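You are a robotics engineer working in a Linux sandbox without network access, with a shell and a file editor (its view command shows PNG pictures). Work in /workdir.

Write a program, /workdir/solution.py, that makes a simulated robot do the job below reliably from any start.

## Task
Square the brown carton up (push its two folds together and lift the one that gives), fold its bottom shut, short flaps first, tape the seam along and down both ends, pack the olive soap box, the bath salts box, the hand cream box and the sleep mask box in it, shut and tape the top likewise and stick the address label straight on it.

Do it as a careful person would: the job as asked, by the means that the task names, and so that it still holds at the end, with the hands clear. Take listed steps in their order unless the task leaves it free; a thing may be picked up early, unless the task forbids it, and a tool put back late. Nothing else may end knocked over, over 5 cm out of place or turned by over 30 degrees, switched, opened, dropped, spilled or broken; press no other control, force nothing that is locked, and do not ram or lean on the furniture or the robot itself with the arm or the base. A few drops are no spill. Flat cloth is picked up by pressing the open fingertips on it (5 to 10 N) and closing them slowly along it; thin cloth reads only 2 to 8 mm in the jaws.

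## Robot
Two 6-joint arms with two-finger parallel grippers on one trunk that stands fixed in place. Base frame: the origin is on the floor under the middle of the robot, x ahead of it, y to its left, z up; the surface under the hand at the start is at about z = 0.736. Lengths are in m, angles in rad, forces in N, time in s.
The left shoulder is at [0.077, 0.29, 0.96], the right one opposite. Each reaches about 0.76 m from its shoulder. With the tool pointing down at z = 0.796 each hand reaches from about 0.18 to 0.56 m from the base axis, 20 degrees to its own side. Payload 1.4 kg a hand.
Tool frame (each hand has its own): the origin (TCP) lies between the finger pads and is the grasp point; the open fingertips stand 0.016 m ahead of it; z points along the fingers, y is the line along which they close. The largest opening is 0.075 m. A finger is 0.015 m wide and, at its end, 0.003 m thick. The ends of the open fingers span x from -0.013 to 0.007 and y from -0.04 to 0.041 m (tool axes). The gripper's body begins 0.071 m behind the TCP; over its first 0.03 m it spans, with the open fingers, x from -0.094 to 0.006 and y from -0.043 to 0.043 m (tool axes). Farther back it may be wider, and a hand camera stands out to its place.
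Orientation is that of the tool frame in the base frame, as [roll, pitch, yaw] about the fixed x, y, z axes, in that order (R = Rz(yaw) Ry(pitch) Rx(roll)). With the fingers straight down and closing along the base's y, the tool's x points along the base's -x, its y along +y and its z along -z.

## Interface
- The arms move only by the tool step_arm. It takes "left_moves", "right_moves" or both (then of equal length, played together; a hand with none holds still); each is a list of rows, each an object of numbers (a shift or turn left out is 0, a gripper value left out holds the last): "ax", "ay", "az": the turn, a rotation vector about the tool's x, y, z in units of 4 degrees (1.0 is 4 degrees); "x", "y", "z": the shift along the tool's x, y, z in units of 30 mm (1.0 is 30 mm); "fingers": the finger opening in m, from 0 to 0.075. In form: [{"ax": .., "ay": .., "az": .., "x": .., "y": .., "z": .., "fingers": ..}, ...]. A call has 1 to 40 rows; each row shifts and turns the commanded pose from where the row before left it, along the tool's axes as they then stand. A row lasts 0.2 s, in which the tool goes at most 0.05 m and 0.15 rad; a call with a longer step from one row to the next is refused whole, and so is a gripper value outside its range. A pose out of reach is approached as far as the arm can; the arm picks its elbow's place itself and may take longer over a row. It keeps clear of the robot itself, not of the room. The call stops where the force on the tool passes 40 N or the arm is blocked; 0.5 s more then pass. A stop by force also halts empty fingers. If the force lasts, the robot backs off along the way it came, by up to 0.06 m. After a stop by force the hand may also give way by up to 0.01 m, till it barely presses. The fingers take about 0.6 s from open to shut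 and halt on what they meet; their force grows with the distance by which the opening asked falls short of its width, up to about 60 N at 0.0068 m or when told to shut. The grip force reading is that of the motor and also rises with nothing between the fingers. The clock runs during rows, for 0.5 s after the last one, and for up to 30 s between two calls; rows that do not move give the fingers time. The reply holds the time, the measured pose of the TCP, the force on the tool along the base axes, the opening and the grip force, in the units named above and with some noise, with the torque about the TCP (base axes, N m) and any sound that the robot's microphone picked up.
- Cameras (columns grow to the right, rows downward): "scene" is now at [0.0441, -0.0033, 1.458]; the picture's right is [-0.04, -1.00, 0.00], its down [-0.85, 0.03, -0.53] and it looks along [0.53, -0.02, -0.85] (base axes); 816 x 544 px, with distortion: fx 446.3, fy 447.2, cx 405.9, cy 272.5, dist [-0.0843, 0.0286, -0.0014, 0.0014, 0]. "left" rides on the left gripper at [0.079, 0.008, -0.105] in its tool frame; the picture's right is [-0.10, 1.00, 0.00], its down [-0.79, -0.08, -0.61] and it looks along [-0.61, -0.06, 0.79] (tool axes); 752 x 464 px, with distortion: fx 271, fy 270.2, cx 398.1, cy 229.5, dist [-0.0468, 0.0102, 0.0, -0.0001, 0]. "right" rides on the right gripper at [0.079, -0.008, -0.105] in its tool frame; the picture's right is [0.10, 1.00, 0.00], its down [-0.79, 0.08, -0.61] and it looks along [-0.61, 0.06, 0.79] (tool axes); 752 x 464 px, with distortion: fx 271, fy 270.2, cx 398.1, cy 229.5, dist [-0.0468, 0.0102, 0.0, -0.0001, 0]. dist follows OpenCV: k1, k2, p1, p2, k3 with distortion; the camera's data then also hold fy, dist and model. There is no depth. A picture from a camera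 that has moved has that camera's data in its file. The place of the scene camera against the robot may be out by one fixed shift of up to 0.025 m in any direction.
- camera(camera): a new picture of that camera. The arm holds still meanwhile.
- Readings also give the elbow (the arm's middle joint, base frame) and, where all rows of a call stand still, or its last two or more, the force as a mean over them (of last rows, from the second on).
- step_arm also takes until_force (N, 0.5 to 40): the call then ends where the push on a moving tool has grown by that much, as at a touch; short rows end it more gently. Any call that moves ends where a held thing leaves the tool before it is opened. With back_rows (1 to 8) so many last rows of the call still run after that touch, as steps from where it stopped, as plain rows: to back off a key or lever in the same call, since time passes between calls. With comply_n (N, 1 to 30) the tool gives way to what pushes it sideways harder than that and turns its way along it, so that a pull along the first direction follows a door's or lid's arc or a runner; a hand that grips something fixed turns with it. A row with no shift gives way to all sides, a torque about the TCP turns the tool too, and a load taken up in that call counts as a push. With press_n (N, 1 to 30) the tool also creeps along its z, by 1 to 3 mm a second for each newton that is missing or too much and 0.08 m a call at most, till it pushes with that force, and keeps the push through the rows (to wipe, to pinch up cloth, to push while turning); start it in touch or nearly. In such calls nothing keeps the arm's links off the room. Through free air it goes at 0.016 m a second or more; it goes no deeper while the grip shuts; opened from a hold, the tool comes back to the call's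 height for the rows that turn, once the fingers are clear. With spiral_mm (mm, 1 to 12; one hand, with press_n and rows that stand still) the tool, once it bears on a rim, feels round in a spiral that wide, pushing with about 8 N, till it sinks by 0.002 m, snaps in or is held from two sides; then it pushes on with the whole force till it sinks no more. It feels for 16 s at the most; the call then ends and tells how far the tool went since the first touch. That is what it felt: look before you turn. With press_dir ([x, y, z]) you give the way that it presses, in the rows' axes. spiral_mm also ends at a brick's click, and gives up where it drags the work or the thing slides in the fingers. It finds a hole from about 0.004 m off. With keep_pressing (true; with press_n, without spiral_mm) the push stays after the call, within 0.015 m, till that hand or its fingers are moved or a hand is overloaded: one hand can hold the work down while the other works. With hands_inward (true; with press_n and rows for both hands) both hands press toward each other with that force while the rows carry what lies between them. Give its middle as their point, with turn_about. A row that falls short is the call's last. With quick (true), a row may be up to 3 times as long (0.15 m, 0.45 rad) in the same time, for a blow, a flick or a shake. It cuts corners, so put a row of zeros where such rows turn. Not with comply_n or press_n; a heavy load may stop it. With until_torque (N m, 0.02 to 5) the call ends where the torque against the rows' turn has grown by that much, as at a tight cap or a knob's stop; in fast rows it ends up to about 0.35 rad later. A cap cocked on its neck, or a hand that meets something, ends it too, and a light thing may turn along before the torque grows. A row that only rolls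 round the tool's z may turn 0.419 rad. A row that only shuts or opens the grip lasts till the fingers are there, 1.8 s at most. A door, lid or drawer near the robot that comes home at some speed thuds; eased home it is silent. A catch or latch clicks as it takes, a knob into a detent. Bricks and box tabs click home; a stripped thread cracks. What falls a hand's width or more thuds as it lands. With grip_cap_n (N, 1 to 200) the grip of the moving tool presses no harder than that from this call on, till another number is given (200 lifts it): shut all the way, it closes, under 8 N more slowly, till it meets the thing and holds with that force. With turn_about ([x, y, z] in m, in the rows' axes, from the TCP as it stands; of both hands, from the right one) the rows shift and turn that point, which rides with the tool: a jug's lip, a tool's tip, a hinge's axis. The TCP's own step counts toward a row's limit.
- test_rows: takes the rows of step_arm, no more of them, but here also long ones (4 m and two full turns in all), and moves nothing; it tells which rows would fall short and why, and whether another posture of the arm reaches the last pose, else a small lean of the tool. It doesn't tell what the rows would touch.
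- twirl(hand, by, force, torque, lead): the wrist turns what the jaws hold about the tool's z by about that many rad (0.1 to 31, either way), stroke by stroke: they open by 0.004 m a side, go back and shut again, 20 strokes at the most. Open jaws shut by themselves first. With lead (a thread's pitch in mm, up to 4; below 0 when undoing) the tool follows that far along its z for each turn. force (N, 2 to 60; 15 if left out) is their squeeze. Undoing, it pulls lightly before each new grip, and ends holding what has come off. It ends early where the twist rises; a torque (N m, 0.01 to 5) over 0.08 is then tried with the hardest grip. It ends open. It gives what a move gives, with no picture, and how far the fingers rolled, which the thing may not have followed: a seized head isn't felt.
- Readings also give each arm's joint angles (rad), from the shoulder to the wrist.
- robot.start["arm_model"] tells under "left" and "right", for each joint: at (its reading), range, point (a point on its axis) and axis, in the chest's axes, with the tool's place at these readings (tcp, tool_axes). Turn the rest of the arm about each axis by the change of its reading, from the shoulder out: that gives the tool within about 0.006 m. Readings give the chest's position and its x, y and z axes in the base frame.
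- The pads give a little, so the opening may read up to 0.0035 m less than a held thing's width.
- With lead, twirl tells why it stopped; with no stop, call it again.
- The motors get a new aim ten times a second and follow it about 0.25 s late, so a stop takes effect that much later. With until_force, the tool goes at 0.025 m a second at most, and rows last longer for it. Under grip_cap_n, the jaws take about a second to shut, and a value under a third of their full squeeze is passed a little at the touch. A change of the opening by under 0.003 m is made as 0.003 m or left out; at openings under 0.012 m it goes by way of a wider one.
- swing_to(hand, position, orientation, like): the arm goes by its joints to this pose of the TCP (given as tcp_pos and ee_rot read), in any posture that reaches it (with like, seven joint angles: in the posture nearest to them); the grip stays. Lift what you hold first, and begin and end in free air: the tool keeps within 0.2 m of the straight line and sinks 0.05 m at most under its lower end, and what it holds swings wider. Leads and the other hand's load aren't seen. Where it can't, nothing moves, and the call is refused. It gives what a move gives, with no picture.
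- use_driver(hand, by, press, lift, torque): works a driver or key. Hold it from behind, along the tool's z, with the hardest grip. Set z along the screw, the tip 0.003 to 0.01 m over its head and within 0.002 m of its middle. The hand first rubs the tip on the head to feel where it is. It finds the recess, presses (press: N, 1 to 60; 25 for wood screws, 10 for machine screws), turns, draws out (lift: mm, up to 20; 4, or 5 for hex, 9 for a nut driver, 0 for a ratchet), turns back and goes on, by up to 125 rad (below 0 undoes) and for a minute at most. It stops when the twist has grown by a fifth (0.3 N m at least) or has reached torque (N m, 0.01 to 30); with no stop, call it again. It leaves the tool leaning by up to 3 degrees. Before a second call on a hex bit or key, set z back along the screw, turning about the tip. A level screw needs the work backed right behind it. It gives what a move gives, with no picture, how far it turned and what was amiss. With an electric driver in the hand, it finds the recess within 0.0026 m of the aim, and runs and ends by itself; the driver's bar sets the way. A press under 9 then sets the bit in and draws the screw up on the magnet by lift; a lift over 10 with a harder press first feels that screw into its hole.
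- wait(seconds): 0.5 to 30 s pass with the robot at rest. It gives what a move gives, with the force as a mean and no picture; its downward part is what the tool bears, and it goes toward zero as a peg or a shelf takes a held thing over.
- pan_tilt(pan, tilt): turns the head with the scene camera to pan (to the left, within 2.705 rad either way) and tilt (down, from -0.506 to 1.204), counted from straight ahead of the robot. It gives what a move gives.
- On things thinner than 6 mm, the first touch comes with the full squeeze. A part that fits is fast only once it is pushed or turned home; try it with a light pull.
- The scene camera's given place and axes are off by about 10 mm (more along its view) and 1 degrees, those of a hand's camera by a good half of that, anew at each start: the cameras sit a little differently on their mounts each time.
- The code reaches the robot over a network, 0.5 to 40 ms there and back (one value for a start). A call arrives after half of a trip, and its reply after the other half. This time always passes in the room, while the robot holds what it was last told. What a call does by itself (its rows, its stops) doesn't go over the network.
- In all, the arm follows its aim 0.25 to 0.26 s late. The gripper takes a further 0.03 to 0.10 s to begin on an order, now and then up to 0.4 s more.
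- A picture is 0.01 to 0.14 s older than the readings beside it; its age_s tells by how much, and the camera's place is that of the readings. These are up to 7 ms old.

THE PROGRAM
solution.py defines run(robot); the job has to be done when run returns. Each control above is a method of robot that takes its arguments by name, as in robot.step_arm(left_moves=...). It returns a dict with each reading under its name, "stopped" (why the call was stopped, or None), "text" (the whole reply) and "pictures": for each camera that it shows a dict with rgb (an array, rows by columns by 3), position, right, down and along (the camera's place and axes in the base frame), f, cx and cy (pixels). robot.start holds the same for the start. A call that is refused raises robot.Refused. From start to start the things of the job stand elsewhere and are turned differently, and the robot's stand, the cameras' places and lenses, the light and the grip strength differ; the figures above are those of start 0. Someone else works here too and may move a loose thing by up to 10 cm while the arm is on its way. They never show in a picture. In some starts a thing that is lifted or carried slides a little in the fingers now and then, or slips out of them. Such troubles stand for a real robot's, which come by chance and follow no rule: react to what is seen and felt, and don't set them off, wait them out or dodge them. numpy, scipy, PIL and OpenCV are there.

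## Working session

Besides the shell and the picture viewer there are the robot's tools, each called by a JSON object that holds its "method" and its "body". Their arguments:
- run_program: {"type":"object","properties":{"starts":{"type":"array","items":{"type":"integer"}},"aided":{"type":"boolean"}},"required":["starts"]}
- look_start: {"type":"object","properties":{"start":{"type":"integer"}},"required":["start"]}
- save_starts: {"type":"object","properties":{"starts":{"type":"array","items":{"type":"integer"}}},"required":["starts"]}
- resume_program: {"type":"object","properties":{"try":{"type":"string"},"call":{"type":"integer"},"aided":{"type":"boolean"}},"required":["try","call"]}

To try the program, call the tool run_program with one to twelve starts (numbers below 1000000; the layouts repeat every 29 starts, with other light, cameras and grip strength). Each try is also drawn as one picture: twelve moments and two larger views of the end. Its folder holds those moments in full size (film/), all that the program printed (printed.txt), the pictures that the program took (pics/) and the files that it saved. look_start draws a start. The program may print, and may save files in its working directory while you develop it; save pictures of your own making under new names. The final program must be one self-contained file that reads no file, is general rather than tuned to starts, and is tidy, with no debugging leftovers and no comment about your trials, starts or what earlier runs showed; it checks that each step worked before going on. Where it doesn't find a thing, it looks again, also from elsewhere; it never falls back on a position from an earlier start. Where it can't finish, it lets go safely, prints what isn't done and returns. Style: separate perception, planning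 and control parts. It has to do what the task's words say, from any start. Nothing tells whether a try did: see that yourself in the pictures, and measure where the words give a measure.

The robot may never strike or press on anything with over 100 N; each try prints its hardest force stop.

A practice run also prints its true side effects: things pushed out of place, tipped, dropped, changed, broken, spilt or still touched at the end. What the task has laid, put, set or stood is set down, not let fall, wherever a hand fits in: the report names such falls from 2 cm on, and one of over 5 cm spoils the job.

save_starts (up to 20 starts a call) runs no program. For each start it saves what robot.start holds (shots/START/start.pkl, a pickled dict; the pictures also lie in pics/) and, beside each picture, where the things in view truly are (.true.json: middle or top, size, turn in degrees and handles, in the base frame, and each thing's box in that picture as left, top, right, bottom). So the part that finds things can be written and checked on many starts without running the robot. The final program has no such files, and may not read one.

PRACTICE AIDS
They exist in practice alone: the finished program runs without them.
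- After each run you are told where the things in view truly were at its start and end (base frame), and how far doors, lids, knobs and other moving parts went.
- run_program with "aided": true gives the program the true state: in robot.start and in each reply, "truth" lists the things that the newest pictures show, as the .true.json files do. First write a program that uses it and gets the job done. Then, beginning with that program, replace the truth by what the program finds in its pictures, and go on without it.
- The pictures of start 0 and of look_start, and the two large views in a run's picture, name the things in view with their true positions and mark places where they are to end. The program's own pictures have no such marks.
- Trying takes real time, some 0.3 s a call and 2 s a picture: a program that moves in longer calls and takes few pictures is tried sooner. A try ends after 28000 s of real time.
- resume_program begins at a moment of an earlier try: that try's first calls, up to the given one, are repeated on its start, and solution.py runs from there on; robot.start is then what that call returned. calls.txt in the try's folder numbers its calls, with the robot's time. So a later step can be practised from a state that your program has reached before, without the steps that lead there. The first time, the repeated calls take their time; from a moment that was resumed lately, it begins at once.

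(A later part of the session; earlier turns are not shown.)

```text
truly, at the start (base frame, m): brown carton middle [0.45, -0.094, 0.739], turned -75.0 degrees; olive soap box middle [0.315, 0.115, 0.753], turned 32.0 degrees; brown carton inside top [0.407, -0.105, 0.821], turned -75.0 degrees; bath salts box middle [0.292, 0.351, 0.759], turned -117.0 degrees; hand cream box middle [0.513, 0.104, 0.753], turned -115.0 degrees; sleep mask box middle [0.419, 0.294, 0.751], turned -97.0 degrees; address label middle [0.609, 0.174, 0.812], turned -98.0 degrees; brown carton left bottom flap middle [0.357, -0.087, 0.746], turned to 0.0 degrees (shut 90.0, open 0.0); brown carton front bottom flap middle [0.361, -0.117, 0.739], turned to 0.0 degrees (shut 90.0, open 0.0); brown carton left wall middle [0.442, -0.065, 0.746], turned to 2.0 degrees (shut 90.0, open 0.0); twine spool middle [0.409, 0.414, 0.779], turned -87.0 degrees; brown carton back bottom flap middle [0.402, -0.272, 0.749], turned to 0.0 degrees (shut 90.0, open 0.0); brown carton left top flap middle [0.527, -0.043, 0.746], turned to 0.0 degrees (shut 90.0, open 0.0); brown carton front top flap middle [0.538, -0.071, 0.739], turned to 0.0 degrees (shut 90.0, open 0.0); brown carton back wall middle [0.491, -0.249, 0.749], turned to 178.0 degrees (shut 90.0, open 0.0); label feeder middle [0.634, 0.17, 0.775], turned -98.0 degrees
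truly, at the end (base frame, m): brown carton middle [0.485, -0.12, 0.79], turned -59.0 degrees; address label middle [0.384, -0.181, 0.842], turned -147.0 degrees; note pad middle [0.45, -0.663, 0.743], turned -95.0 degrees; brown carton right top flap middle [0.451, -0.224, 0.836], turned to 90.0 degrees (shut 90.0, open 0.0); brown carton right wall middle [0.472, -0.259, 0.79], turned to 89.1 degrees (shut 90.0, open 0.0); red tape gun middle [0.554, -0.402, 0.766], turned 2.0 degrees; brown carton back top flap middle [0.38, -0.184, 0.84], turned to 90.3 degrees (shut 90.0, open 0.0); brown carton back wall middle [0.345, -0.205, 0.79], turned to 90.9 degrees (shut 90.0, open 0.0); brown carton front top flap middle [0.45, -0.141, 0.84], turned to 90.2 degrees (shut 90.0, open 0.0); toilet roll middle [0.679, -0.654, 0.787], turned -57.0 degrees
truly, parts that move: brown carton left bottom flap turns from 90 (shut) to 0 (open) degrees: 0 at the start, -40.4 to 133 on the way, 89.7 at the end; brown carton front bottom flap turns from 90 (shut) to 0 (open) degrees: 0 at the start, -3 to 90.3 on the way, 90 at the end; brown carton left wall turns from 90 (shut) to 0 (open) degrees: 2 at the start, 2 to 129.7 on the way, 89.1 at the end; brown carton back bottom flap turns from 90 (shut) to 0 (open) degrees: 0 at the start, -3.7 to 90.3 on the way, 90 at the end; brown carton left top flap turns from 90 (shut) to 0 (open) degrees: 0 at the start, -1.8 to 134.2 on the way, 90 at the end; brown carton front top flap turns from 90 (shut) to 0 (open) degrees: 0 at the start, -0.3 to 90.3 on the way, 90.2 at the end; brown carton back wall turns from 90 (shut) to 0 (open) degrees: 178 at the start, 50.3 to 178 on the way, 90.9 at the end; brown carton back top flap turns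 from 90 (shut) to 0 (open) degrees: 0 at the start, -2.7 to 90.3 on the way, 90.3 at the end
Trouble with shutting and taping the top: an arm was stopped: stopped in row 7 (right hand): the held thing left the tool; the com

start 81: the program ran to its end; ended at 1420 s after 812 calls; force stops 0; side effects: none; picture: runs/096_start81/film.png
truly, at the start (base frame, m): brown carton middle [0.419, -0.157, 0.746], turned -96.0 degrees; olive soap box middle [0.578, 0.234, 0.76], turned -174.0 degrees; brown carton inside top [0.374, -0.152, 0.828], turned -96.0 degrees; bath salts box middle [0.369, 0.178, 0.765], turned -139.0 degrees; hand cream box middle [0.48, 0.078, 0.76], turned -77.0 degrees; sleep mask box middle [0.472, 0.208, 0.758], turned -81.0 degrees; address label middle [0.614, 0.079, 0.819], turned -89.0 degrees; brown carton left bottom flap middle [0.335, -0.117, 0.753], turned to 0.0 degrees (shut 90.0, open 0.0); brown carton front bottom flap middle [0.328, -0.147, 0.746], turned to 0.0 degrees (shut 90.0, open 0.0); brown carton left wall middle [0.422, -0.127, 0.753], turned to 2.0 degrees (shut 90.0, open 0.0); brown carton back bottom flap middle [0.31, -0.306, 0.756], turned to 0.0 degrees (shut 90.0, open 0.0); brown carton back wall middle [0.401, -0.316, 0.756], turned to 178.0 degrees (shut 90.0, open 0.0); brown carton left top flap middle [0.509, -0.137, 0.753], turned to 0.0 degrees (shut 90.0, open 0.0); brown carton front top flap middle [0.509, -0.167, 0.746], turned to 0.0 degrees (shut 90.0, open 0.0); brown carton back top flap middle [0.492, -0.326, 0.756], turned to 0.0 degrees (shut 90.0, open 0.0); twine spool middle [0.484, 0.337, 0.788], turned -92.0 degrees
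truly, at the end (base frame, m): brown carton middle [0.487, -0.115, 0.797], turned -58.0 degrees; address label middle [0.394, -0.178, 0.849], turned -146.0 degrees; red tape gun middle [0.538, -0.459, 0.773], turned -4.0 degrees; brown carton right top flap middle [0.454, -0.22, 0.843], turned to 90.0 degrees (shut 90.0, open 0.0); brown carton right wall middle [0.476, -0.254, 0.797], turned to 89.1 degrees (shut 90.0, open 0.0); brown carton back top flap middle [0.383, -0.181, 0.847], turned to 90.2 degrees (shut 90.0, open 0.0); note pad middle [0.43, -0.736, 0.75], turned -101.0 degrees; brown carton back wall middle [0.348, -0.202, 0.797], turned to 90.9 degrees (shut 90.0, open 0.0); brown carton front top flap middle [0.452, -0.136, 0.847], turned to 90.2 degrees (shut 90.0, open 0.0)
truly, parts that move: brown carton left bottom flap turns from 90 (shut) to 0 (open) degrees: 0 at the start, -42.2 to 134.6 on the way, 89.7 at the end; brown carton front bottom flap turns from 90 (shut) to 0 (open) degrees: 0 at the start, -3.1 to 90.3 on the way, 90 at the end; brown carton left wall turns from 90 (shut) to 0 (open) degrees: 2 at the start, 2 to 133.9 on the way, 89.1 at the end; brown carton back bottom flap turns from 90 (shut) to 0 (open) degrees: 0 at the start, -1.3 to 90.3 on the way, 90 at the end; brown carton back wall turns from 90 (shut) to 0 (open) degrees: 178 at the start, 46.1 to 178 on the way, 90.9 at the end; brown carton left top flap turns from 90 (shut) to 0 (open) degrees: 0 at the start, -1.5 to 128.3 on the way, 90 at the end; brown carton front top flap turns from 90 (shut) to 0 (open) degrees: 0 at the start, -1.4 to 90.3 on the way, 90.2 at the end; brown carton back top flap turns from 90 (shut) to 0 (open) degrees: 0 at the start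, -2.7 to 90.3 on the way, 90.2 at the end
Trouble with shutting and taping the bottom: an arm was stopped: stopped in row 6 (right hand): the held thing left the tool; the 
Trouble with packing the bath salts box: the bath salts box is not where it was.

start 82: the program ran to its end; ended at 1262 s after 678 calls; force stops 0; side effects: none; picture: runs/096_start82/film.png
truly, at the start (base frame, m): brown carton middle [0.478, -0.053, 0.74], turned -90.0 degrees; olive soap box middle [0.36, 0.19, 0.752], turned -108.0 degrees; brown carton inside top [0.433, -0.053, 0.821], turned -90.0 degrees; bath salts box middle [0.41, 0.337, 0.757], turned -178.0 degrees; hand cream box middle [0.483, 0.135, 0.752], turned -180.0 degrees; sleep mask box middle [0.51, 0.289, 0.75], turned -109.0 degrees; address label middle [0.593, 0.156, 0.813], turned -90.0 degrees; brown carton left bottom flap middle [0.39, -0.023, 0.746], turned to 0.0 degrees (shut 90.0, open 0.0); brown carton front bottom flap middle [0.386, -0.053, 0.74], turned to 0.0 degrees (shut 90.0, open 0.0); twine spool middle [0.459, 0.407, 0.784], turned -90.0 degrees; brown carton back bottom flap middle [0.386, -0.213, 0.749], turned to 0.0 degrees (shut 90.0, open 0.0); brown carton left wall middle [0.478, -0.023, 0.746], turned to 2.0 degrees (shut 90.0, open 0.0); brown carton right bottom flap middle [0.39, -0.243, 0.743], turned to -0.0 degrees (shut 90.0, open 0.0); label feeder middle [0.619, 0.156, 0.775], turned -90.0 degrees; brown carton back wall middle [0.477, -0.213, 0.749], turned to 178.0 degrees (shut 90.0, open 0.0); brown carton left top flap middle [0.565, -0.024, 0.746], turned to 0.0 degrees (shut 90.0, open 0.0)
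truly, at the end (base frame, m): brown carton middle [0.478, -0.115, 0.79], turned -59.0 degrees; address label middle [0.373, -0.176, 0.843], turned -148.0 degrees; red tape gun middle [0.509, -0.435, 0.767], turned 5.0 degrees; note pad middle [0.446, -0.663, 0.744], turned -98.0 degrees; brown carton right top flap middle [0.445, -0.219, 0.837], turned to 90.0 degrees (shut 90.0, open 0.0); brown carton right wall middle [0.467, -0.254, 0.79], turned to 89.2 degrees (shut 90.0, open 0.0); brown carton back top flap middle [0.374, -0.181, 0.841], turned to 90.2 degrees (shut 90.0, open 0.0); brown carton back wall middle [0.339, -0.202, 0.79], turned to 90.8 degrees (shut 90.0, open 0.0); brown carton front top flap middle [0.443, -0.136, 0.841], turned to 90.2 degrees (shut 90.0, open 0.0)
truly, parts that move: brown carton left bottom flap turns from 90 (shut) to 0 (open) degrees: 0 at the start, -38 to 129.8 on the way, 89.7 at the end; brown carton front bottom flap turns from 90 (shut) to 0 (open) degrees: 0 at the start, -3.9 to 90.3 on the way, 90 at the end; brown carton back bottom flap turns from 90 (shut) to 0 (open) degrees: 0 at the start, -1.4 to 90.3 on the way, 90 at the end; brown carton left wall turns from 90 (shut) to 0 (open) degrees: 2 at the start, 2 to 132.4 on the way, 89.2 at the end; brown carton right bottom flap turns from 90 (shut) to 0 (open) degrees: -0 at the start, -5.5 to 129.9 on the way, 89.7 at the end; brown carton back wall turns from 90 (shut) to 0 (open) degrees: 178 at the start, 47.6 to 178 on the way, 90.8 at the end; brown carton left top flap turns from 90 (shut) to 0 (open) degrees: 0 at the start, -6.7 to 123.5 on the way, 90 at the end; brown carton front top flap turns from 90 (shut) to 0 (open) degrees: 0 at the start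, 0 to 90.3 on the way, 90.2 at the end

start 83: the program ran to its end; ended at 1010 s after 556 calls; force stops 0; side effects: none; picture: runs/096_start83/film.png
truly, at the start (base frame, m): brown carton middle [0.487, -0.22, 0.74], turned -94.0 degrees; olive soap box middle [0.563, 0.197, 0.753], turned 105.0 degrees; brown carton inside top [0.443, -0.217, 0.822], turned -94.0 degrees; bath salts box middle [0.373, 0.178, 0.757], turned 139.0 degrees; hand cream box middle [0.371, -0.016, 0.753], turned 111.0 degrees; sleep mask box middle [0.491, 0.033, 0.751], turned -90.0 degrees; address label middle [0.591, 0.002, 0.814], turned -100.0 degrees; brown carton left bottom flap middle [0.402, -0.184, 0.747], turned to 0.0 degrees (shut 90.0, open 0.0); brown carton front bottom flap middle [0.396, -0.214, 0.74], turned to 0.0 degrees (shut 90.0, open 0.0); twine spool middle [0.478, 0.276, 0.783], turned -93.0 degrees; brown carton left wall middle [0.489, -0.19, 0.747], turned to 2.0 degrees (shut 90.0, open 0.0); brown carton back bottom flap middle [0.386, -0.374, 0.75], turned to 0.0 degrees (shut 90.0, open 0.0); brown carton left top flap middle [0.576, -0.195, 0.747], turned to 0.0 degrees (shut 90.0, open 0.0); brown carton back wall middle [0.477, -0.379, 0.75], turned to 178.0 degrees (shut 90.0, open 0.0); brown carton front top flap middle [0.578, -0.226, 0.74], turned to 0.0 degrees (shut 90.0, open 0.0); label feeder middle [0.617, -0.002, 0.776], turned -100.0 degrees
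truly, at the end (base frame, m): brown carton middle [0.445, -0.236, 0.791], turned -101.0 degrees; olive soap box middle [0.541, 0.125, 0.753], turned 99.0 degrees; bath salts box middle [0.375, 0.173, 0.757], turned 136.0 degrees; hand cream box middle [0.379, 0.277, 0.753], turned 48.0 degrees; sleep mask box middle [0.46, 0.171, 0.751], turned 79.0 degrees; address label middle [0.591, 0.002, 0.814], turned -100.0 degrees; twine spool middle [0.478, 0.276, 0.783], turned -93.0 degrees; toilet roll middle [0.697, 0.253, 0.788], turned 87.0 degrees; label feeder middle [0.617, -0.002, 0.776], turned -100.0 degrees; brown carton right top flap middle [0.344, -0.334, 0.878], turned to 0.4 degrees (shut 90.0, open 0.0); brown carton right wall middle [0.344, -0.334, 0.791], turned to 87.6 degrees (shut 90.0, open 0.0); red tape gun middle [0.46, -0.588, 0.768], turned 39.0 degrees; brown carton front top flap middle [0.445, -0.236, 0.882], turned to 0.7 degrees (shut 90.0, open 0.0); toilet roll middle [0.888, 0.252, 0.788], turned 157.0 degrees; brown carton left top flap middle [0.385, -0.114, 0.878], turned to -0.4 degrees (shut 90.0, open 0.0); brown carton left wall middle [0.385, -0.114, 0.791], turned to 87.6 degrees (shut 90.0, open 0.0)
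truly, parts that move: brown carton left bottom flap turns from 90 (shut) to 0 (open) degrees: 0 at the start, -38.4 to 130.9 on the way, 89.9 at the end; brown carton front bottom flap turns from 90 (shut) to 0 (open) degrees: 0 at the start, -3.4 to 90.3 on the way, 90.2 at the end; brown carton left wall turns from 90 (shut) to 0 (open) degrees: 2 at the start, 2 to 132.4 on the way, 87.6 at the end; brown carton back bottom flap turns from 90 (shut) to 0 (open) degrees: 0 at the start, -1.4 to 90.3 on the way, 90.2 at the end; brown carton left top flap turns from 90 (shut) to 0 (open) degrees: 0 at the start, -0.4 to 0 on the way, -0.4 at the end; brown carton back wall turns from 90 (shut) to 0 (open) degrees: 178 at the start, 47.6 to 178 on the way, 92.4 at the end; brown carton front top flap turns from 90 (shut) to 0 (open) degrees: 0 at the start, 0 to 2 on the way, 0.7 at the end; brown carton right bottom flap turns from 90 (shut) to 0 (open) degrees: -0 at the start, -5.8 to 134.5 on the way, 89.9 at the end
Trouble with packing the olive soap box: an arm was stopped: stopped in row 3 (left hand): the held thing left the tool; the comma
Trouble with packing the olive soap box: the arms have no room for it.
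Trouble with packing the olive soap box: the arms have no room for it.
Trouble with packing the olive soap box: the arms have no room for it.
Trouble with packing the olive soap box: the arms have no room for it.
Trouble with packing the olive soap box: the work has moved out of reach.

start 84: the program ran to its end; ended at 1268 s after 742 calls; force stops 0; side effects: none; picture: runs/096_start84/film.png
truly, at the start (base frame, m): brown carton middle [0.463, -0.106, 0.735], turned -90.0 degrees; olive soap box middle [0.316, 0.056, 0.748], turned -87.0 degrees; brown carton inside top [0.419, -0.106, 0.817], turned -90.0 degrees; bath salts box middle [0.342, 0.287, 0.753], turned 131.0 degrees; hand cream box middle [0.391, 0.167, 0.748], turned -179.0 degrees; sleep mask box middle [0.483, 0.236, 0.746], turned 81.0 degrees; address label middle [0.589, 0.086, 0.808], turned -99.0 degrees; brown carton left bottom flap middle [0.376, -0.076, 0.742], turned to 0.0 degrees (shut 90.0, open 0.0); brown carton front bottom flap middle [0.372, -0.106, 0.735], turned to 0.0 degrees (shut 90.0, open 0.0); brown carton back bottom flap middle [0.372, -0.266, 0.745], turned to 0.0 degrees (shut 90.0, open 0.0); brown carton left wall middle [0.463, -0.076, 0.742], turned to 2.0 degrees (shut 90.0, open 0.0); brown carton back wall middle [0.464, -0.266, 0.745], turned to 178.0 degrees (shut 90.0, open 0.0); twine spool middle [0.429, 0.353, 0.777], turned -88.0 degrees; brown carton left top flap middle [0.551, -0.076, 0.742], turned to 0.0 degrees (shut 90.0, open 0.0); brown carton front top flap middle [0.555, -0.106, 0.735], turned to 0.0 degrees (shut 90.0, open 0.0); brown carton back top flap middle [0.555, -0.266, 0.745], turned to 0.0 degrees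 (shut 90.0, open 0.0)
truly, at the end (base frame, m): brown carton middle [0.495, -0.118, 0.786], turned -58.0 degrees; address label middle [0.4, -0.18, 0.838], turned -148.0 degrees; brown carton right top flap middle [0.463, -0.223, 0.832], turned to 89.9 degrees (shut 90.0, open 0.0); red tape gun middle [0.571, -0.517, 0.762], turned -11.0 degrees; note pad middle [0.456, -0.717, 0.739], turned -96.0 degrees; brown carton back top flap middle [0.392, -0.185, 0.836], turned to 90.2 degrees (shut 90.0, open 0.0); brown carton right wall middle [0.485, -0.257, 0.786], turned to 89.1 degrees (shut 90.0, open 0.0); brown carton back wall middle [0.357, -0.206, 0.786], turned to 90.9 degrees (shut 90.0, open 0.0); brown carton front top flap middle [0.461, -0.139, 0.836], turned to 90.2 degrees (shut 90.0, open 0.0)
truly, parts that move: brown carton left bottom flap turns from 90 (shut) to 0 (open) degrees: 0 at the start, -38.7 to 131.7 on the way, 89.7 at the end; brown carton front bottom flap turns from 90 (shut) to 0 (open) degrees: 0 at the start, -3.5 to 90.3 on the way, 90 at the end; brown carton back bottom flap turns from 90 (shut) to 0 (open) degrees: 0 at the start, -1.4 to 90.3 on the way, 90 at the end; brown carton left wall turns from 90 (shut) to 0 (open) degrees: 2 at the start, 2 to 131.8 on the way, 89.1 at the end; brown carton back wall turns from 90 (shut) to 0 (open) degrees: 178 at the start, 48.2 to 178 on the way, 90.9 at the end; brown carton left top flap turns from 90 (shut) to 0 (open) degrees: 0 at the start, -1.6 to 126.6 on the way, 89.9 at the end; brown carton front top flap turns from 90 (shut) to 0 (open) degrees: 0 at the start, -0.3 to 90.3 on the way, 90.2 at the end; brown carton back top flap turns from 90 (shut) to 0 (open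) degrees: 0 at the start, -2.9 to 90.3 on the way, 90.2 at the end
Trouble with packing the hand cream box: an arm was stopped: stopped in row 3 (right hand): the held thing left the tool; the comm
Trouble with shutting and taping the top: an arm was stopped: stopped in row 6 (right hand): the held thing left the tool; the com

start 85: the program ran to its end; ended at 1274 s after 697 calls; force stops 0; side effects: none; picture: runs/096_start85/film.png
truly, at the start (base frame, m): brown carton middle [0.491, -0.218, 0.735], turned -114.0 degrees; olive soap box middle [0.293, 0.009, 0.75], turned -36.0 degrees; brown carton inside top [0.45, -0.2, 0.817], turned -114.0 degrees; bath salts box middle [0.297, 0.198, 0.755], turned 178.0 degrees; hand cream box middle [0.438, 0.024, 0.75], turned -84.0 degrees; sleep mask box middle [0.428, 0.132, 0.747], turned 9.0 degrees; address label middle [0.547, 0.047, 0.809], turned -119.0 degrees; twine spool middle [0.396, 0.257, 0.779], turned -91.0 degrees; brown carton left bottom flap middle [0.422, -0.155, 0.742], turned to 0.0 degrees (shut 90.0, open 0.0); brown carton front bottom flap middle [0.407, -0.181, 0.735], turned to 0.0 degrees (shut 90.0, open 0.0); label feeder middle [0.57, 0.035, 0.771], turned -119.0 degrees; brown carton back bottom flap middle [0.343, -0.328, 0.745], turned to 0.0 degrees (shut 90.0, open 0.0); brown carton right bottom flap middle [0.335, -0.357, 0.738], turned to -0.0 degrees (shut 90.0, open 0.0); brown carton left wall middle [0.503, -0.19, 0.742], turned to 2.0 degrees (shut 90.0, open 0.0); toilet roll middle [0.616, 0.242, 0.785], turned 89.0 degrees; brown carton back wall middle [0.427, -0.364, 0.745], turned to 178.0 degrees (shut 90.0, open 0.0)
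truly, at the end (base frame, m): brown carton middle [0.478, -0.114, 0.786], turned -59.0 degrees; address label middle [0.377, -0.172, 0.838], turned -146.0 degrees; red tape gun middle [0.509, -0.596, 0.762], turned 0.0 degrees; brown carton right top flap middle [0.445, -0.219, 0.833], turned to 90.0 degrees (shut 90.0, open 0.0); brown carton right wall middle [0.467, -0.253, 0.786], turned to 89.3 degrees (shut 90.0, open 0.0); brown carton back top flap middle [0.374, -0.18, 0.836], turned to 90.2 degrees (shut 90.0, open 0.0); brown carton back wall middle [0.339, -0.201, 0.786], turned to 90.7 degrees (shut 90.0, open 0.0); note pad middle [0.361, -0.812, 0.739], turned -99.0 degrees; brown carton front top flap middle [0.444, -0.136, 0.836], turned to 90.2 degrees (shut 90.0, open 0.0); twine spool middle [0.396, 0.257, 0.779], turned -91.0 degrees
truly, parts that move: brown carton left bottom flap turns from 90 (shut) to 0 (open) degrees: 0 at the start, -42 to 128.8 on the way, 89.7 at the end; brown carton front bottom flap turns from 90 (shut) to 0 (open) degrees: 0 at the start, -3.4 to 90.3 on the way, 90 at the end; brown carton back bottom flap turns from 90 (shut) to 0 (open) degrees: 0 at the start, -1.2 to 90.3 on the way, 90 at the end; brown carton right bottom flap turns from 90 (shut) to 0 (open) degrees: -0 at the start, -5.8 to 132.9 on the way, 89.7 at the end; brown carton left wall turns from 90 (shut) to 0 (open) degrees: 2 at the start, 2 to 135 on the way, 89.3 at the end; brown carton back wall turns from 90 (shut) to 0 (open) degrees: 178 at the start, 45 to 178 on the way, 90.7 at the end; brown carton left top flap turns from 90 (shut) to 0 (open) degrees: 0 at the start, -0.4 to 129.5 on the way, 90 at the end; brown carton front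 top flap turns from 90 (shut) to 0 (open) degrees: 0 at the start, -1.9 to 90.3 on the way, 90.2 at the end

start 86: the program ran to its end; ended at 1439 s after 781 calls; force stops 0; side effects: none; picture: runs/096_start86/film.png
truly, at the start (base frame, m): brown carton middle [0.471, -0.213, 0.744], turned -80.0 degrees; olive soap box middle [0.5, 0.076, 0.758], turned 79.0 degrees; brown carton inside top [0.427, -0.22, 0.826], turned -80.0 degrees; bath salts box middle [0.37, -0.016, 0.763], turned -117.0 degrees; hand cream box middle [0.474, -0.027, 0.758], turned 146.0 degrees; sleep mask box middle [0.72, 0.098, 0.756], turned 148.0 degrees; address label middle [0.595, -0.009, 0.818], turned -97.0 degrees; brown carton left bottom flap middle [0.379, -0.198, 0.751], turned to 0.0 degrees (shut 90.0, open 0.0); brown carton front bottom flap middle [0.381, -0.228, 0.744], turned to 0.0 degrees (shut 90.0, open 0.0); brown carton left wall middle [0.466, -0.183, 0.751], turned to 2.0 degrees (shut 90.0, open 0.0); brown carton back bottom flap middle [0.407, -0.386, 0.754], turned to 0.0 degrees (shut 90.0, open 0.0); brown carton left top flap middle [0.552, -0.168, 0.751], turned to 0.0 degrees (shut 90.0, open 0.0); twine spool middle [0.508, 0.288, 0.789], turned -95.0 degrees; brown carton front top flap middle [0.561, -0.198, 0.744], turned to 0.0 degrees (shut 90.0, open 0.0); brown carton back wall middle [0.497, -0.37, 0.754], turned to 178.0 degrees (shut 90.0, open 0.0); brown carton back top flap middle [0.588, -0.355, 0.754], turned to 0.0 degrees (shut 90.0, open 0.0)
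truly, at the end (base frame, m): brown carton middle [0.472, -0.221, 0.795], turned -85.0 degrees; address label middle [0.36, -0.235, 0.847], turned -175.0 degrees; brown carton right top flap middle [0.396, -0.3, 0.842], turned to 90.0 degrees (shut 90.0, open 0.0); brown carton right wall middle [0.4, -0.34, 0.795], turned to 89.1 degrees (shut 90.0, open 0.0); red tape gun middle [0.509, -0.555, 0.771], turned 16.0 degrees; brown carton back top flap middle [0.35, -0.233, 0.845], turned to 90.3 degrees (shut 90.0, open 0.0); brown carton front top flap middle [0.432, -0.224, 0.845], turned to 90.2 degrees (shut 90.0, open 0.0); brown carton back wall middle [0.309, -0.237, 0.795], turned to 90.9 degrees (shut 90.0, open 0.0); note pad middle [0.414, -0.778, 0.748], turned -103.0 degrees; brown carton left top flap middle [0.386, -0.158, 0.842], turned to 90.0 degrees (shut 90.0, open 0.0)
truly, parts that move: brown carton left bottom flap turns from 90 (shut) to 0 (open) degrees: 0 at the start, -36.2 to 126.6 on the way, 89.7 at the end; brown carton front bottom flap turns from 90 (shut) to 0 (open) degrees: 0 at the start, -3.1 to 90.3 on the way, 90 at the end; brown carton left wall turns from 90 (shut) to 0 (open) degrees: 2 at the start, 2 to 135 on the way, 89.1 at the end; brown carton back bottom flap turns from 90 (shut) to 0 (open) degrees: 0 at the start, -1.8 to 90.3 on the way, 90 at the end; brown carton left top flap turns from 90 (shut) to 0 (open) degrees: 0 at the start, -0.6 to 128.7 on the way, 90 at the end; brown carton front top flap turns from 90 (shut) to 0 (open) degrees: 0 at the start, -0.4 to 90.3 on the way, 90.2 at the end; brown carton back wall turns from 90 (shut) to 0 (open) degrees: 178 at the start, 45 to 178 on the way, 90.9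 at the end; brown carton back top flap turns from 90 (shut) to 0 (open) degrees: 0 at the start, -2.7 to 90.3 on the way, 90.3 at the end

start 87: the program ran to its end; ended at 614 s after 297 calls; force stops 0; side effects: none; picture: runs/096_start87/film.png
truly, at the start (base frame, m): brown carton middle [0.432, -0.17, 0.738], turned -104.0 degrees; olive soap box middle [0.35, 0.076, 0.752], turned 108.0 degrees; brown carton inside top [0.389, -0.159, 0.82], turned -104.0 degrees; bath salts box middle [0.347, 0.195, 0.757], turned -50.0 degrees; hand cream box middle [0.48, 0.068, 0.752], turned -93.0 degrees; sleep mask box middle [0.474, 0.229, 0.75], turned -176.0 degrees; address label middle [0.607, 0.041, 0.811], turned -107.0 degrees; brown carton front bottom flap middle [0.343, -0.148, 0.738], turned to 0.0 degrees (shut 90.0, open 0.0); brown carton left bottom flap middle [0.355, -0.119, 0.745], turned to 0.0 degrees (shut 90.0, open 0.0); brown carton left wall middle [0.439, -0.14, 0.745], turned to 2.0 degrees (shut 90.0, open 0.0); brown carton back bottom flap middle [0.305, -0.303, 0.747], turned to 0.0 degrees (shut 90.0, open 0.0); brown carton back wall middle [0.394, -0.325, 0.747], turned to 178.0 degrees (shut 90.0, open 0.0); brown carton left top flap middle [0.524, -0.161, 0.745], turned to 0.0 degrees (shut 90.0, open 0.0); brown carton front top flap middle [0.521, -0.192, 0.738], turned to 0.0 degrees (shut 90.0, open 0.0); brown carton back top flap middle [0.482, -0.347, 0.747], turned to 0.0 degrees (shut 90.0, open 0.0); twine spool middle [0.457, 0.327, 0.778], turned -95.0 degrees
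truly, at the end (base frame, m): brown carton middle [0.309, -0.133, 0.868], turned -67.0 degrees; olive soap box middle [0.35, 0.076, 0.752], turned 108.0 degrees; bath salts box middle [0.347, 0.195, 0.757], turned -50.0 degrees; hand cream box middle [0.48, 0.069, 0.752], turned -93.0 degrees; address label middle [0.607, 0.041, 0.811], turned -107.0 degrees; red tape gun middle [0.5, -0.504, 0.763], turned 98.0 degrees; brown carton right wall middle [0.429, -0.206, 0.868], turned to 87.9 degrees (shut 90.0, open 0.0); brown carton right bottom flap middle [0.415, -0.168, 0.915], turned to 88.4 degrees (shut 90.0, open 0.0); note pad middle [0.351, -0.738, 0.742], turned -103.0 degrees; brown carton front bottom flap middle [0.332, -0.123, 0.95], turned to 38.9 degrees (shut 90.0, open 0.0); brown carton left bottom flap middle [0.356, -0.038, 0.915], turned to 88.4 degrees (shut 90.0, open 0.0); brown carton back bottom flap middle [0.437, -0.084, 0.949], turned to 41.7 degrees (shut 90.0, open 0.0); brown carton right top flap middle [0.429, -0.206, 0.78], turned to 0.8 degrees (shut 90.0, open 0.0); brown carton left wall middle [0.341, -0.001, 0.868], turned to 87.9 degrees (shut 90.0, open 0.0); toilet roll middle [0.579, -0.768, 0.784], turned -65.0 degrees
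truly, parts that move: brown carton front bottom flap turns from 90 (shut) to 0 (open) degrees: 0 at the start, -2.8 to 75.1 on the way, 38.9 at the end; brown carton left bottom flap turns from 90 (shut) to 0 (open) degrees: 0 at the start, -29 to 132.9 on the way, 88.4 at the end; brown carton left wall turns from 90 (shut) to 0 (open) degrees: 2 at the start, 2 to 135 on the way, 87.9 at the end; brown carton back bottom flap turns from 90 (shut) to 0 (open) degrees: 0 at the start, -1.4 to 82.4 on the way, 41.7 at the end; brown carton back wall turns from 90 (shut) to 0 (open) degrees: 178 at the start, 45 to 178 on the way, 92.1 at the end; brown carton left top flap turns from 90 (shut) to 0 (open) degrees: 0 at the start, -0.8 to 0 on the way, -0.8 at the end; brown carton front top flap turns from 90 (shut) to 0 (open) degrees: 0 at the start, 0 to 1.5 on the way, 1.2 at the end; brown carton back top flap turns from 90 (shut) to 0 (open) degrees: 0 at the start, -0.1 to 2.1 on the way, -0.1 at the end
Trouble with shutting and taping the bottom: an arm was stopped: stopped in row 29 (right hand): the held thing left the tool; the
Trouble with shutting and taping the bottom: the tape gun is not to be seen.
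Trouble with shutting and taping the bottom: the tape gun is not to be seen.
Trouble with shutting and taping the bottom: the tape gun is not to be seen.
Trouble with shutting and taping the bottom: the tape gun is not to be seen.
Trouble with shutting and taping the bottom: the tape gun is not to be seen.

start 88: the program ran to its end; ended at 1310 s after 759 calls; force stops 0; side effects: olive soap box was let fall 3 cm into its place; picture: runs/096_start88/film.png
truly, at the start (base frame, m): brown carton middle [0.458, -0.155, 0.733], turned -73.0 degrees; olive soap box middle [0.402, 0.045, 0.746], turned -75.0 degrees; brown carton inside top [0.415, -0.168, 0.815], turned -73.0 degrees; bath salts box middle [0.312, 0.086, 0.75], turned -59.0 degrees; hand cream box middle [0.317, 0.202, 0.746], turned 105.0 degrees; sleep mask box middle [0.444, 0.127, 0.744], turned -176.0 degrees; address label middle [0.562, 0.077, 0.807], turned -121.0 degrees; brown carton left bottom flap middle [0.365, -0.152, 0.74], turned to 0.0 degrees (shut 90.0, open 0.0); brown carton front bottom flap middle [0.37, -0.182, 0.733], turned to 0.0 degrees (shut 90.0, open 0.0); brown carton left wall middle [0.449, -0.127, 0.74], turned to 2.0 degrees (shut 90.0, open 0.0); twine spool middle [0.411, 0.301, 0.776], turned -89.0 degrees; brown carton back bottom flap middle [0.417, -0.335, 0.743], turned to 0.0 degrees (shut 90.0, open 0.0); brown carton left top flap middle [0.533, -0.101, 0.74], turned to 0.0 degrees (shut 90.0, open 0.0); brown carton front top flap middle [0.545, -0.129, 0.733], turned to 0.0 degrees (shut 90.0, open 0.0); brown carton back wall middle [0.504, -0.308, 0.743], turned to 178.0 degrees (shut 90.0, open 0.0); label feeder middle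 [0.584, 0.064, 0.769], turned -121.0 degrees
truly, at the end (base frame, m): brown carton middle [0.491, -0.135, 0.784], turned -61.0 degrees; address label middle [0.387, -0.191, 0.836], turned -151.0 degrees; red tape gun middle [0.514, -0.51, 0.761], turned 26.0 degrees; brown carton right top flap middle [0.455, -0.239, 0.831], turned to 90.0 degrees (shut 90.0, open 0.0); brown carton right wall middle [0.475, -0.274, 0.784], turned to 89.2 degrees (shut 90.0, open 0.0); brown carton back top flap middle [0.385, -0.197, 0.834], turned to 90.2 degrees (shut 90.0, open 0.0); brown carton back wall middle [0.35, -0.217, 0.784], turned to 90.8 degrees (shut 90.0, open 0.0); note pad middle [0.414, -0.769, 0.738], turned -97.0 degrees; brown carton front top flap middle [0.456, -0.155, 0.834], turned to 90.2 degrees (shut 90.0, open 0.0)
truly, parts that move: brown carton left bottom flap turns from 90 (shut) to 0 (open) degrees: 0 at the start, -38.6 to 136.3 on the way, 89.7 at the end; brown carton front bottom flap turns from 90 (shut) to 0 (open) degrees: 0 at the start, -3.4 to 90.3 on the way, 90 at the end; brown carton left wall turns from 90 (shut) to 0 (open) degrees: 2 at the start, 2 to 131.6 on the way, 89.2 at the end; brown carton back bottom flap turns from 90 (shut) to 0 (open) degrees: 0 at the start, -1.5 to 90.3 on the way, 90 at the end; brown carton left top flap turns from 90 (shut) to 0 (open) degrees: 0 at the start, -3.6 to 127.8 on the way, 90 at the end; brown carton front top flap turns from 90 (shut) to 0 (open) degrees: 0 at the start, -2.2 to 90.3 on the way, 90.2 at the end; brown carton back wall turns from 90 (shut) to 0 (open) degrees: 178 at the start, 48.4 to 178 on the way, 90.8 at the end; brown carton back top flap turns from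 90 (shut) to 0 (open) degrees: 0 at the start, -3.2 to 90.3 on the way, 90.2 at the end
Trouble with packing the bath salts box: an arm was stopped: stopped in row 1 (left hand): the held thing left the tool; the comma
Trouble with packing the hand cream box: an arm was stopped: stopped in row 3 (left hand): the held thing left the tool; the comma
Trouble with shutting and taping the top: the tape gun in the hand is not to be seen.
```

```bash
cd /workdir && ls && wc -l src/*.py && ls runs | tail -30
```

```text
dev
keep
old
pics
runs
shots
solution.py
src
start0
tmp
   321 src/00_base.py
   142 src/05_things.py
   248 src/10_control.py
   159 src/20_pictures.py
   147 src/30_calib.py
   190 src/35_outlines.py
   185 src/40_carton.py
    85 src/45_senses.py
   126 src/50_plan.py
   194 src/55_rehearse.py
   755 src/60_moves.py
    97 src/70_perform.py
   363 src/80_job.py
  3012 total
093_start63
093_start64
093_start65
093_start66
093_start67
094_start61
095_start68
095_start69
095_start70
095_start71
095_start72
095_start73
095_start74
095_start75
095_start76
095_start77
095_start78
095_start79
096_start69
096_start70
096_start73
096_start80
096_start81
096_start82
096_start83
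096_start84
096_start85
096_start86
096_start87
096_start88
```

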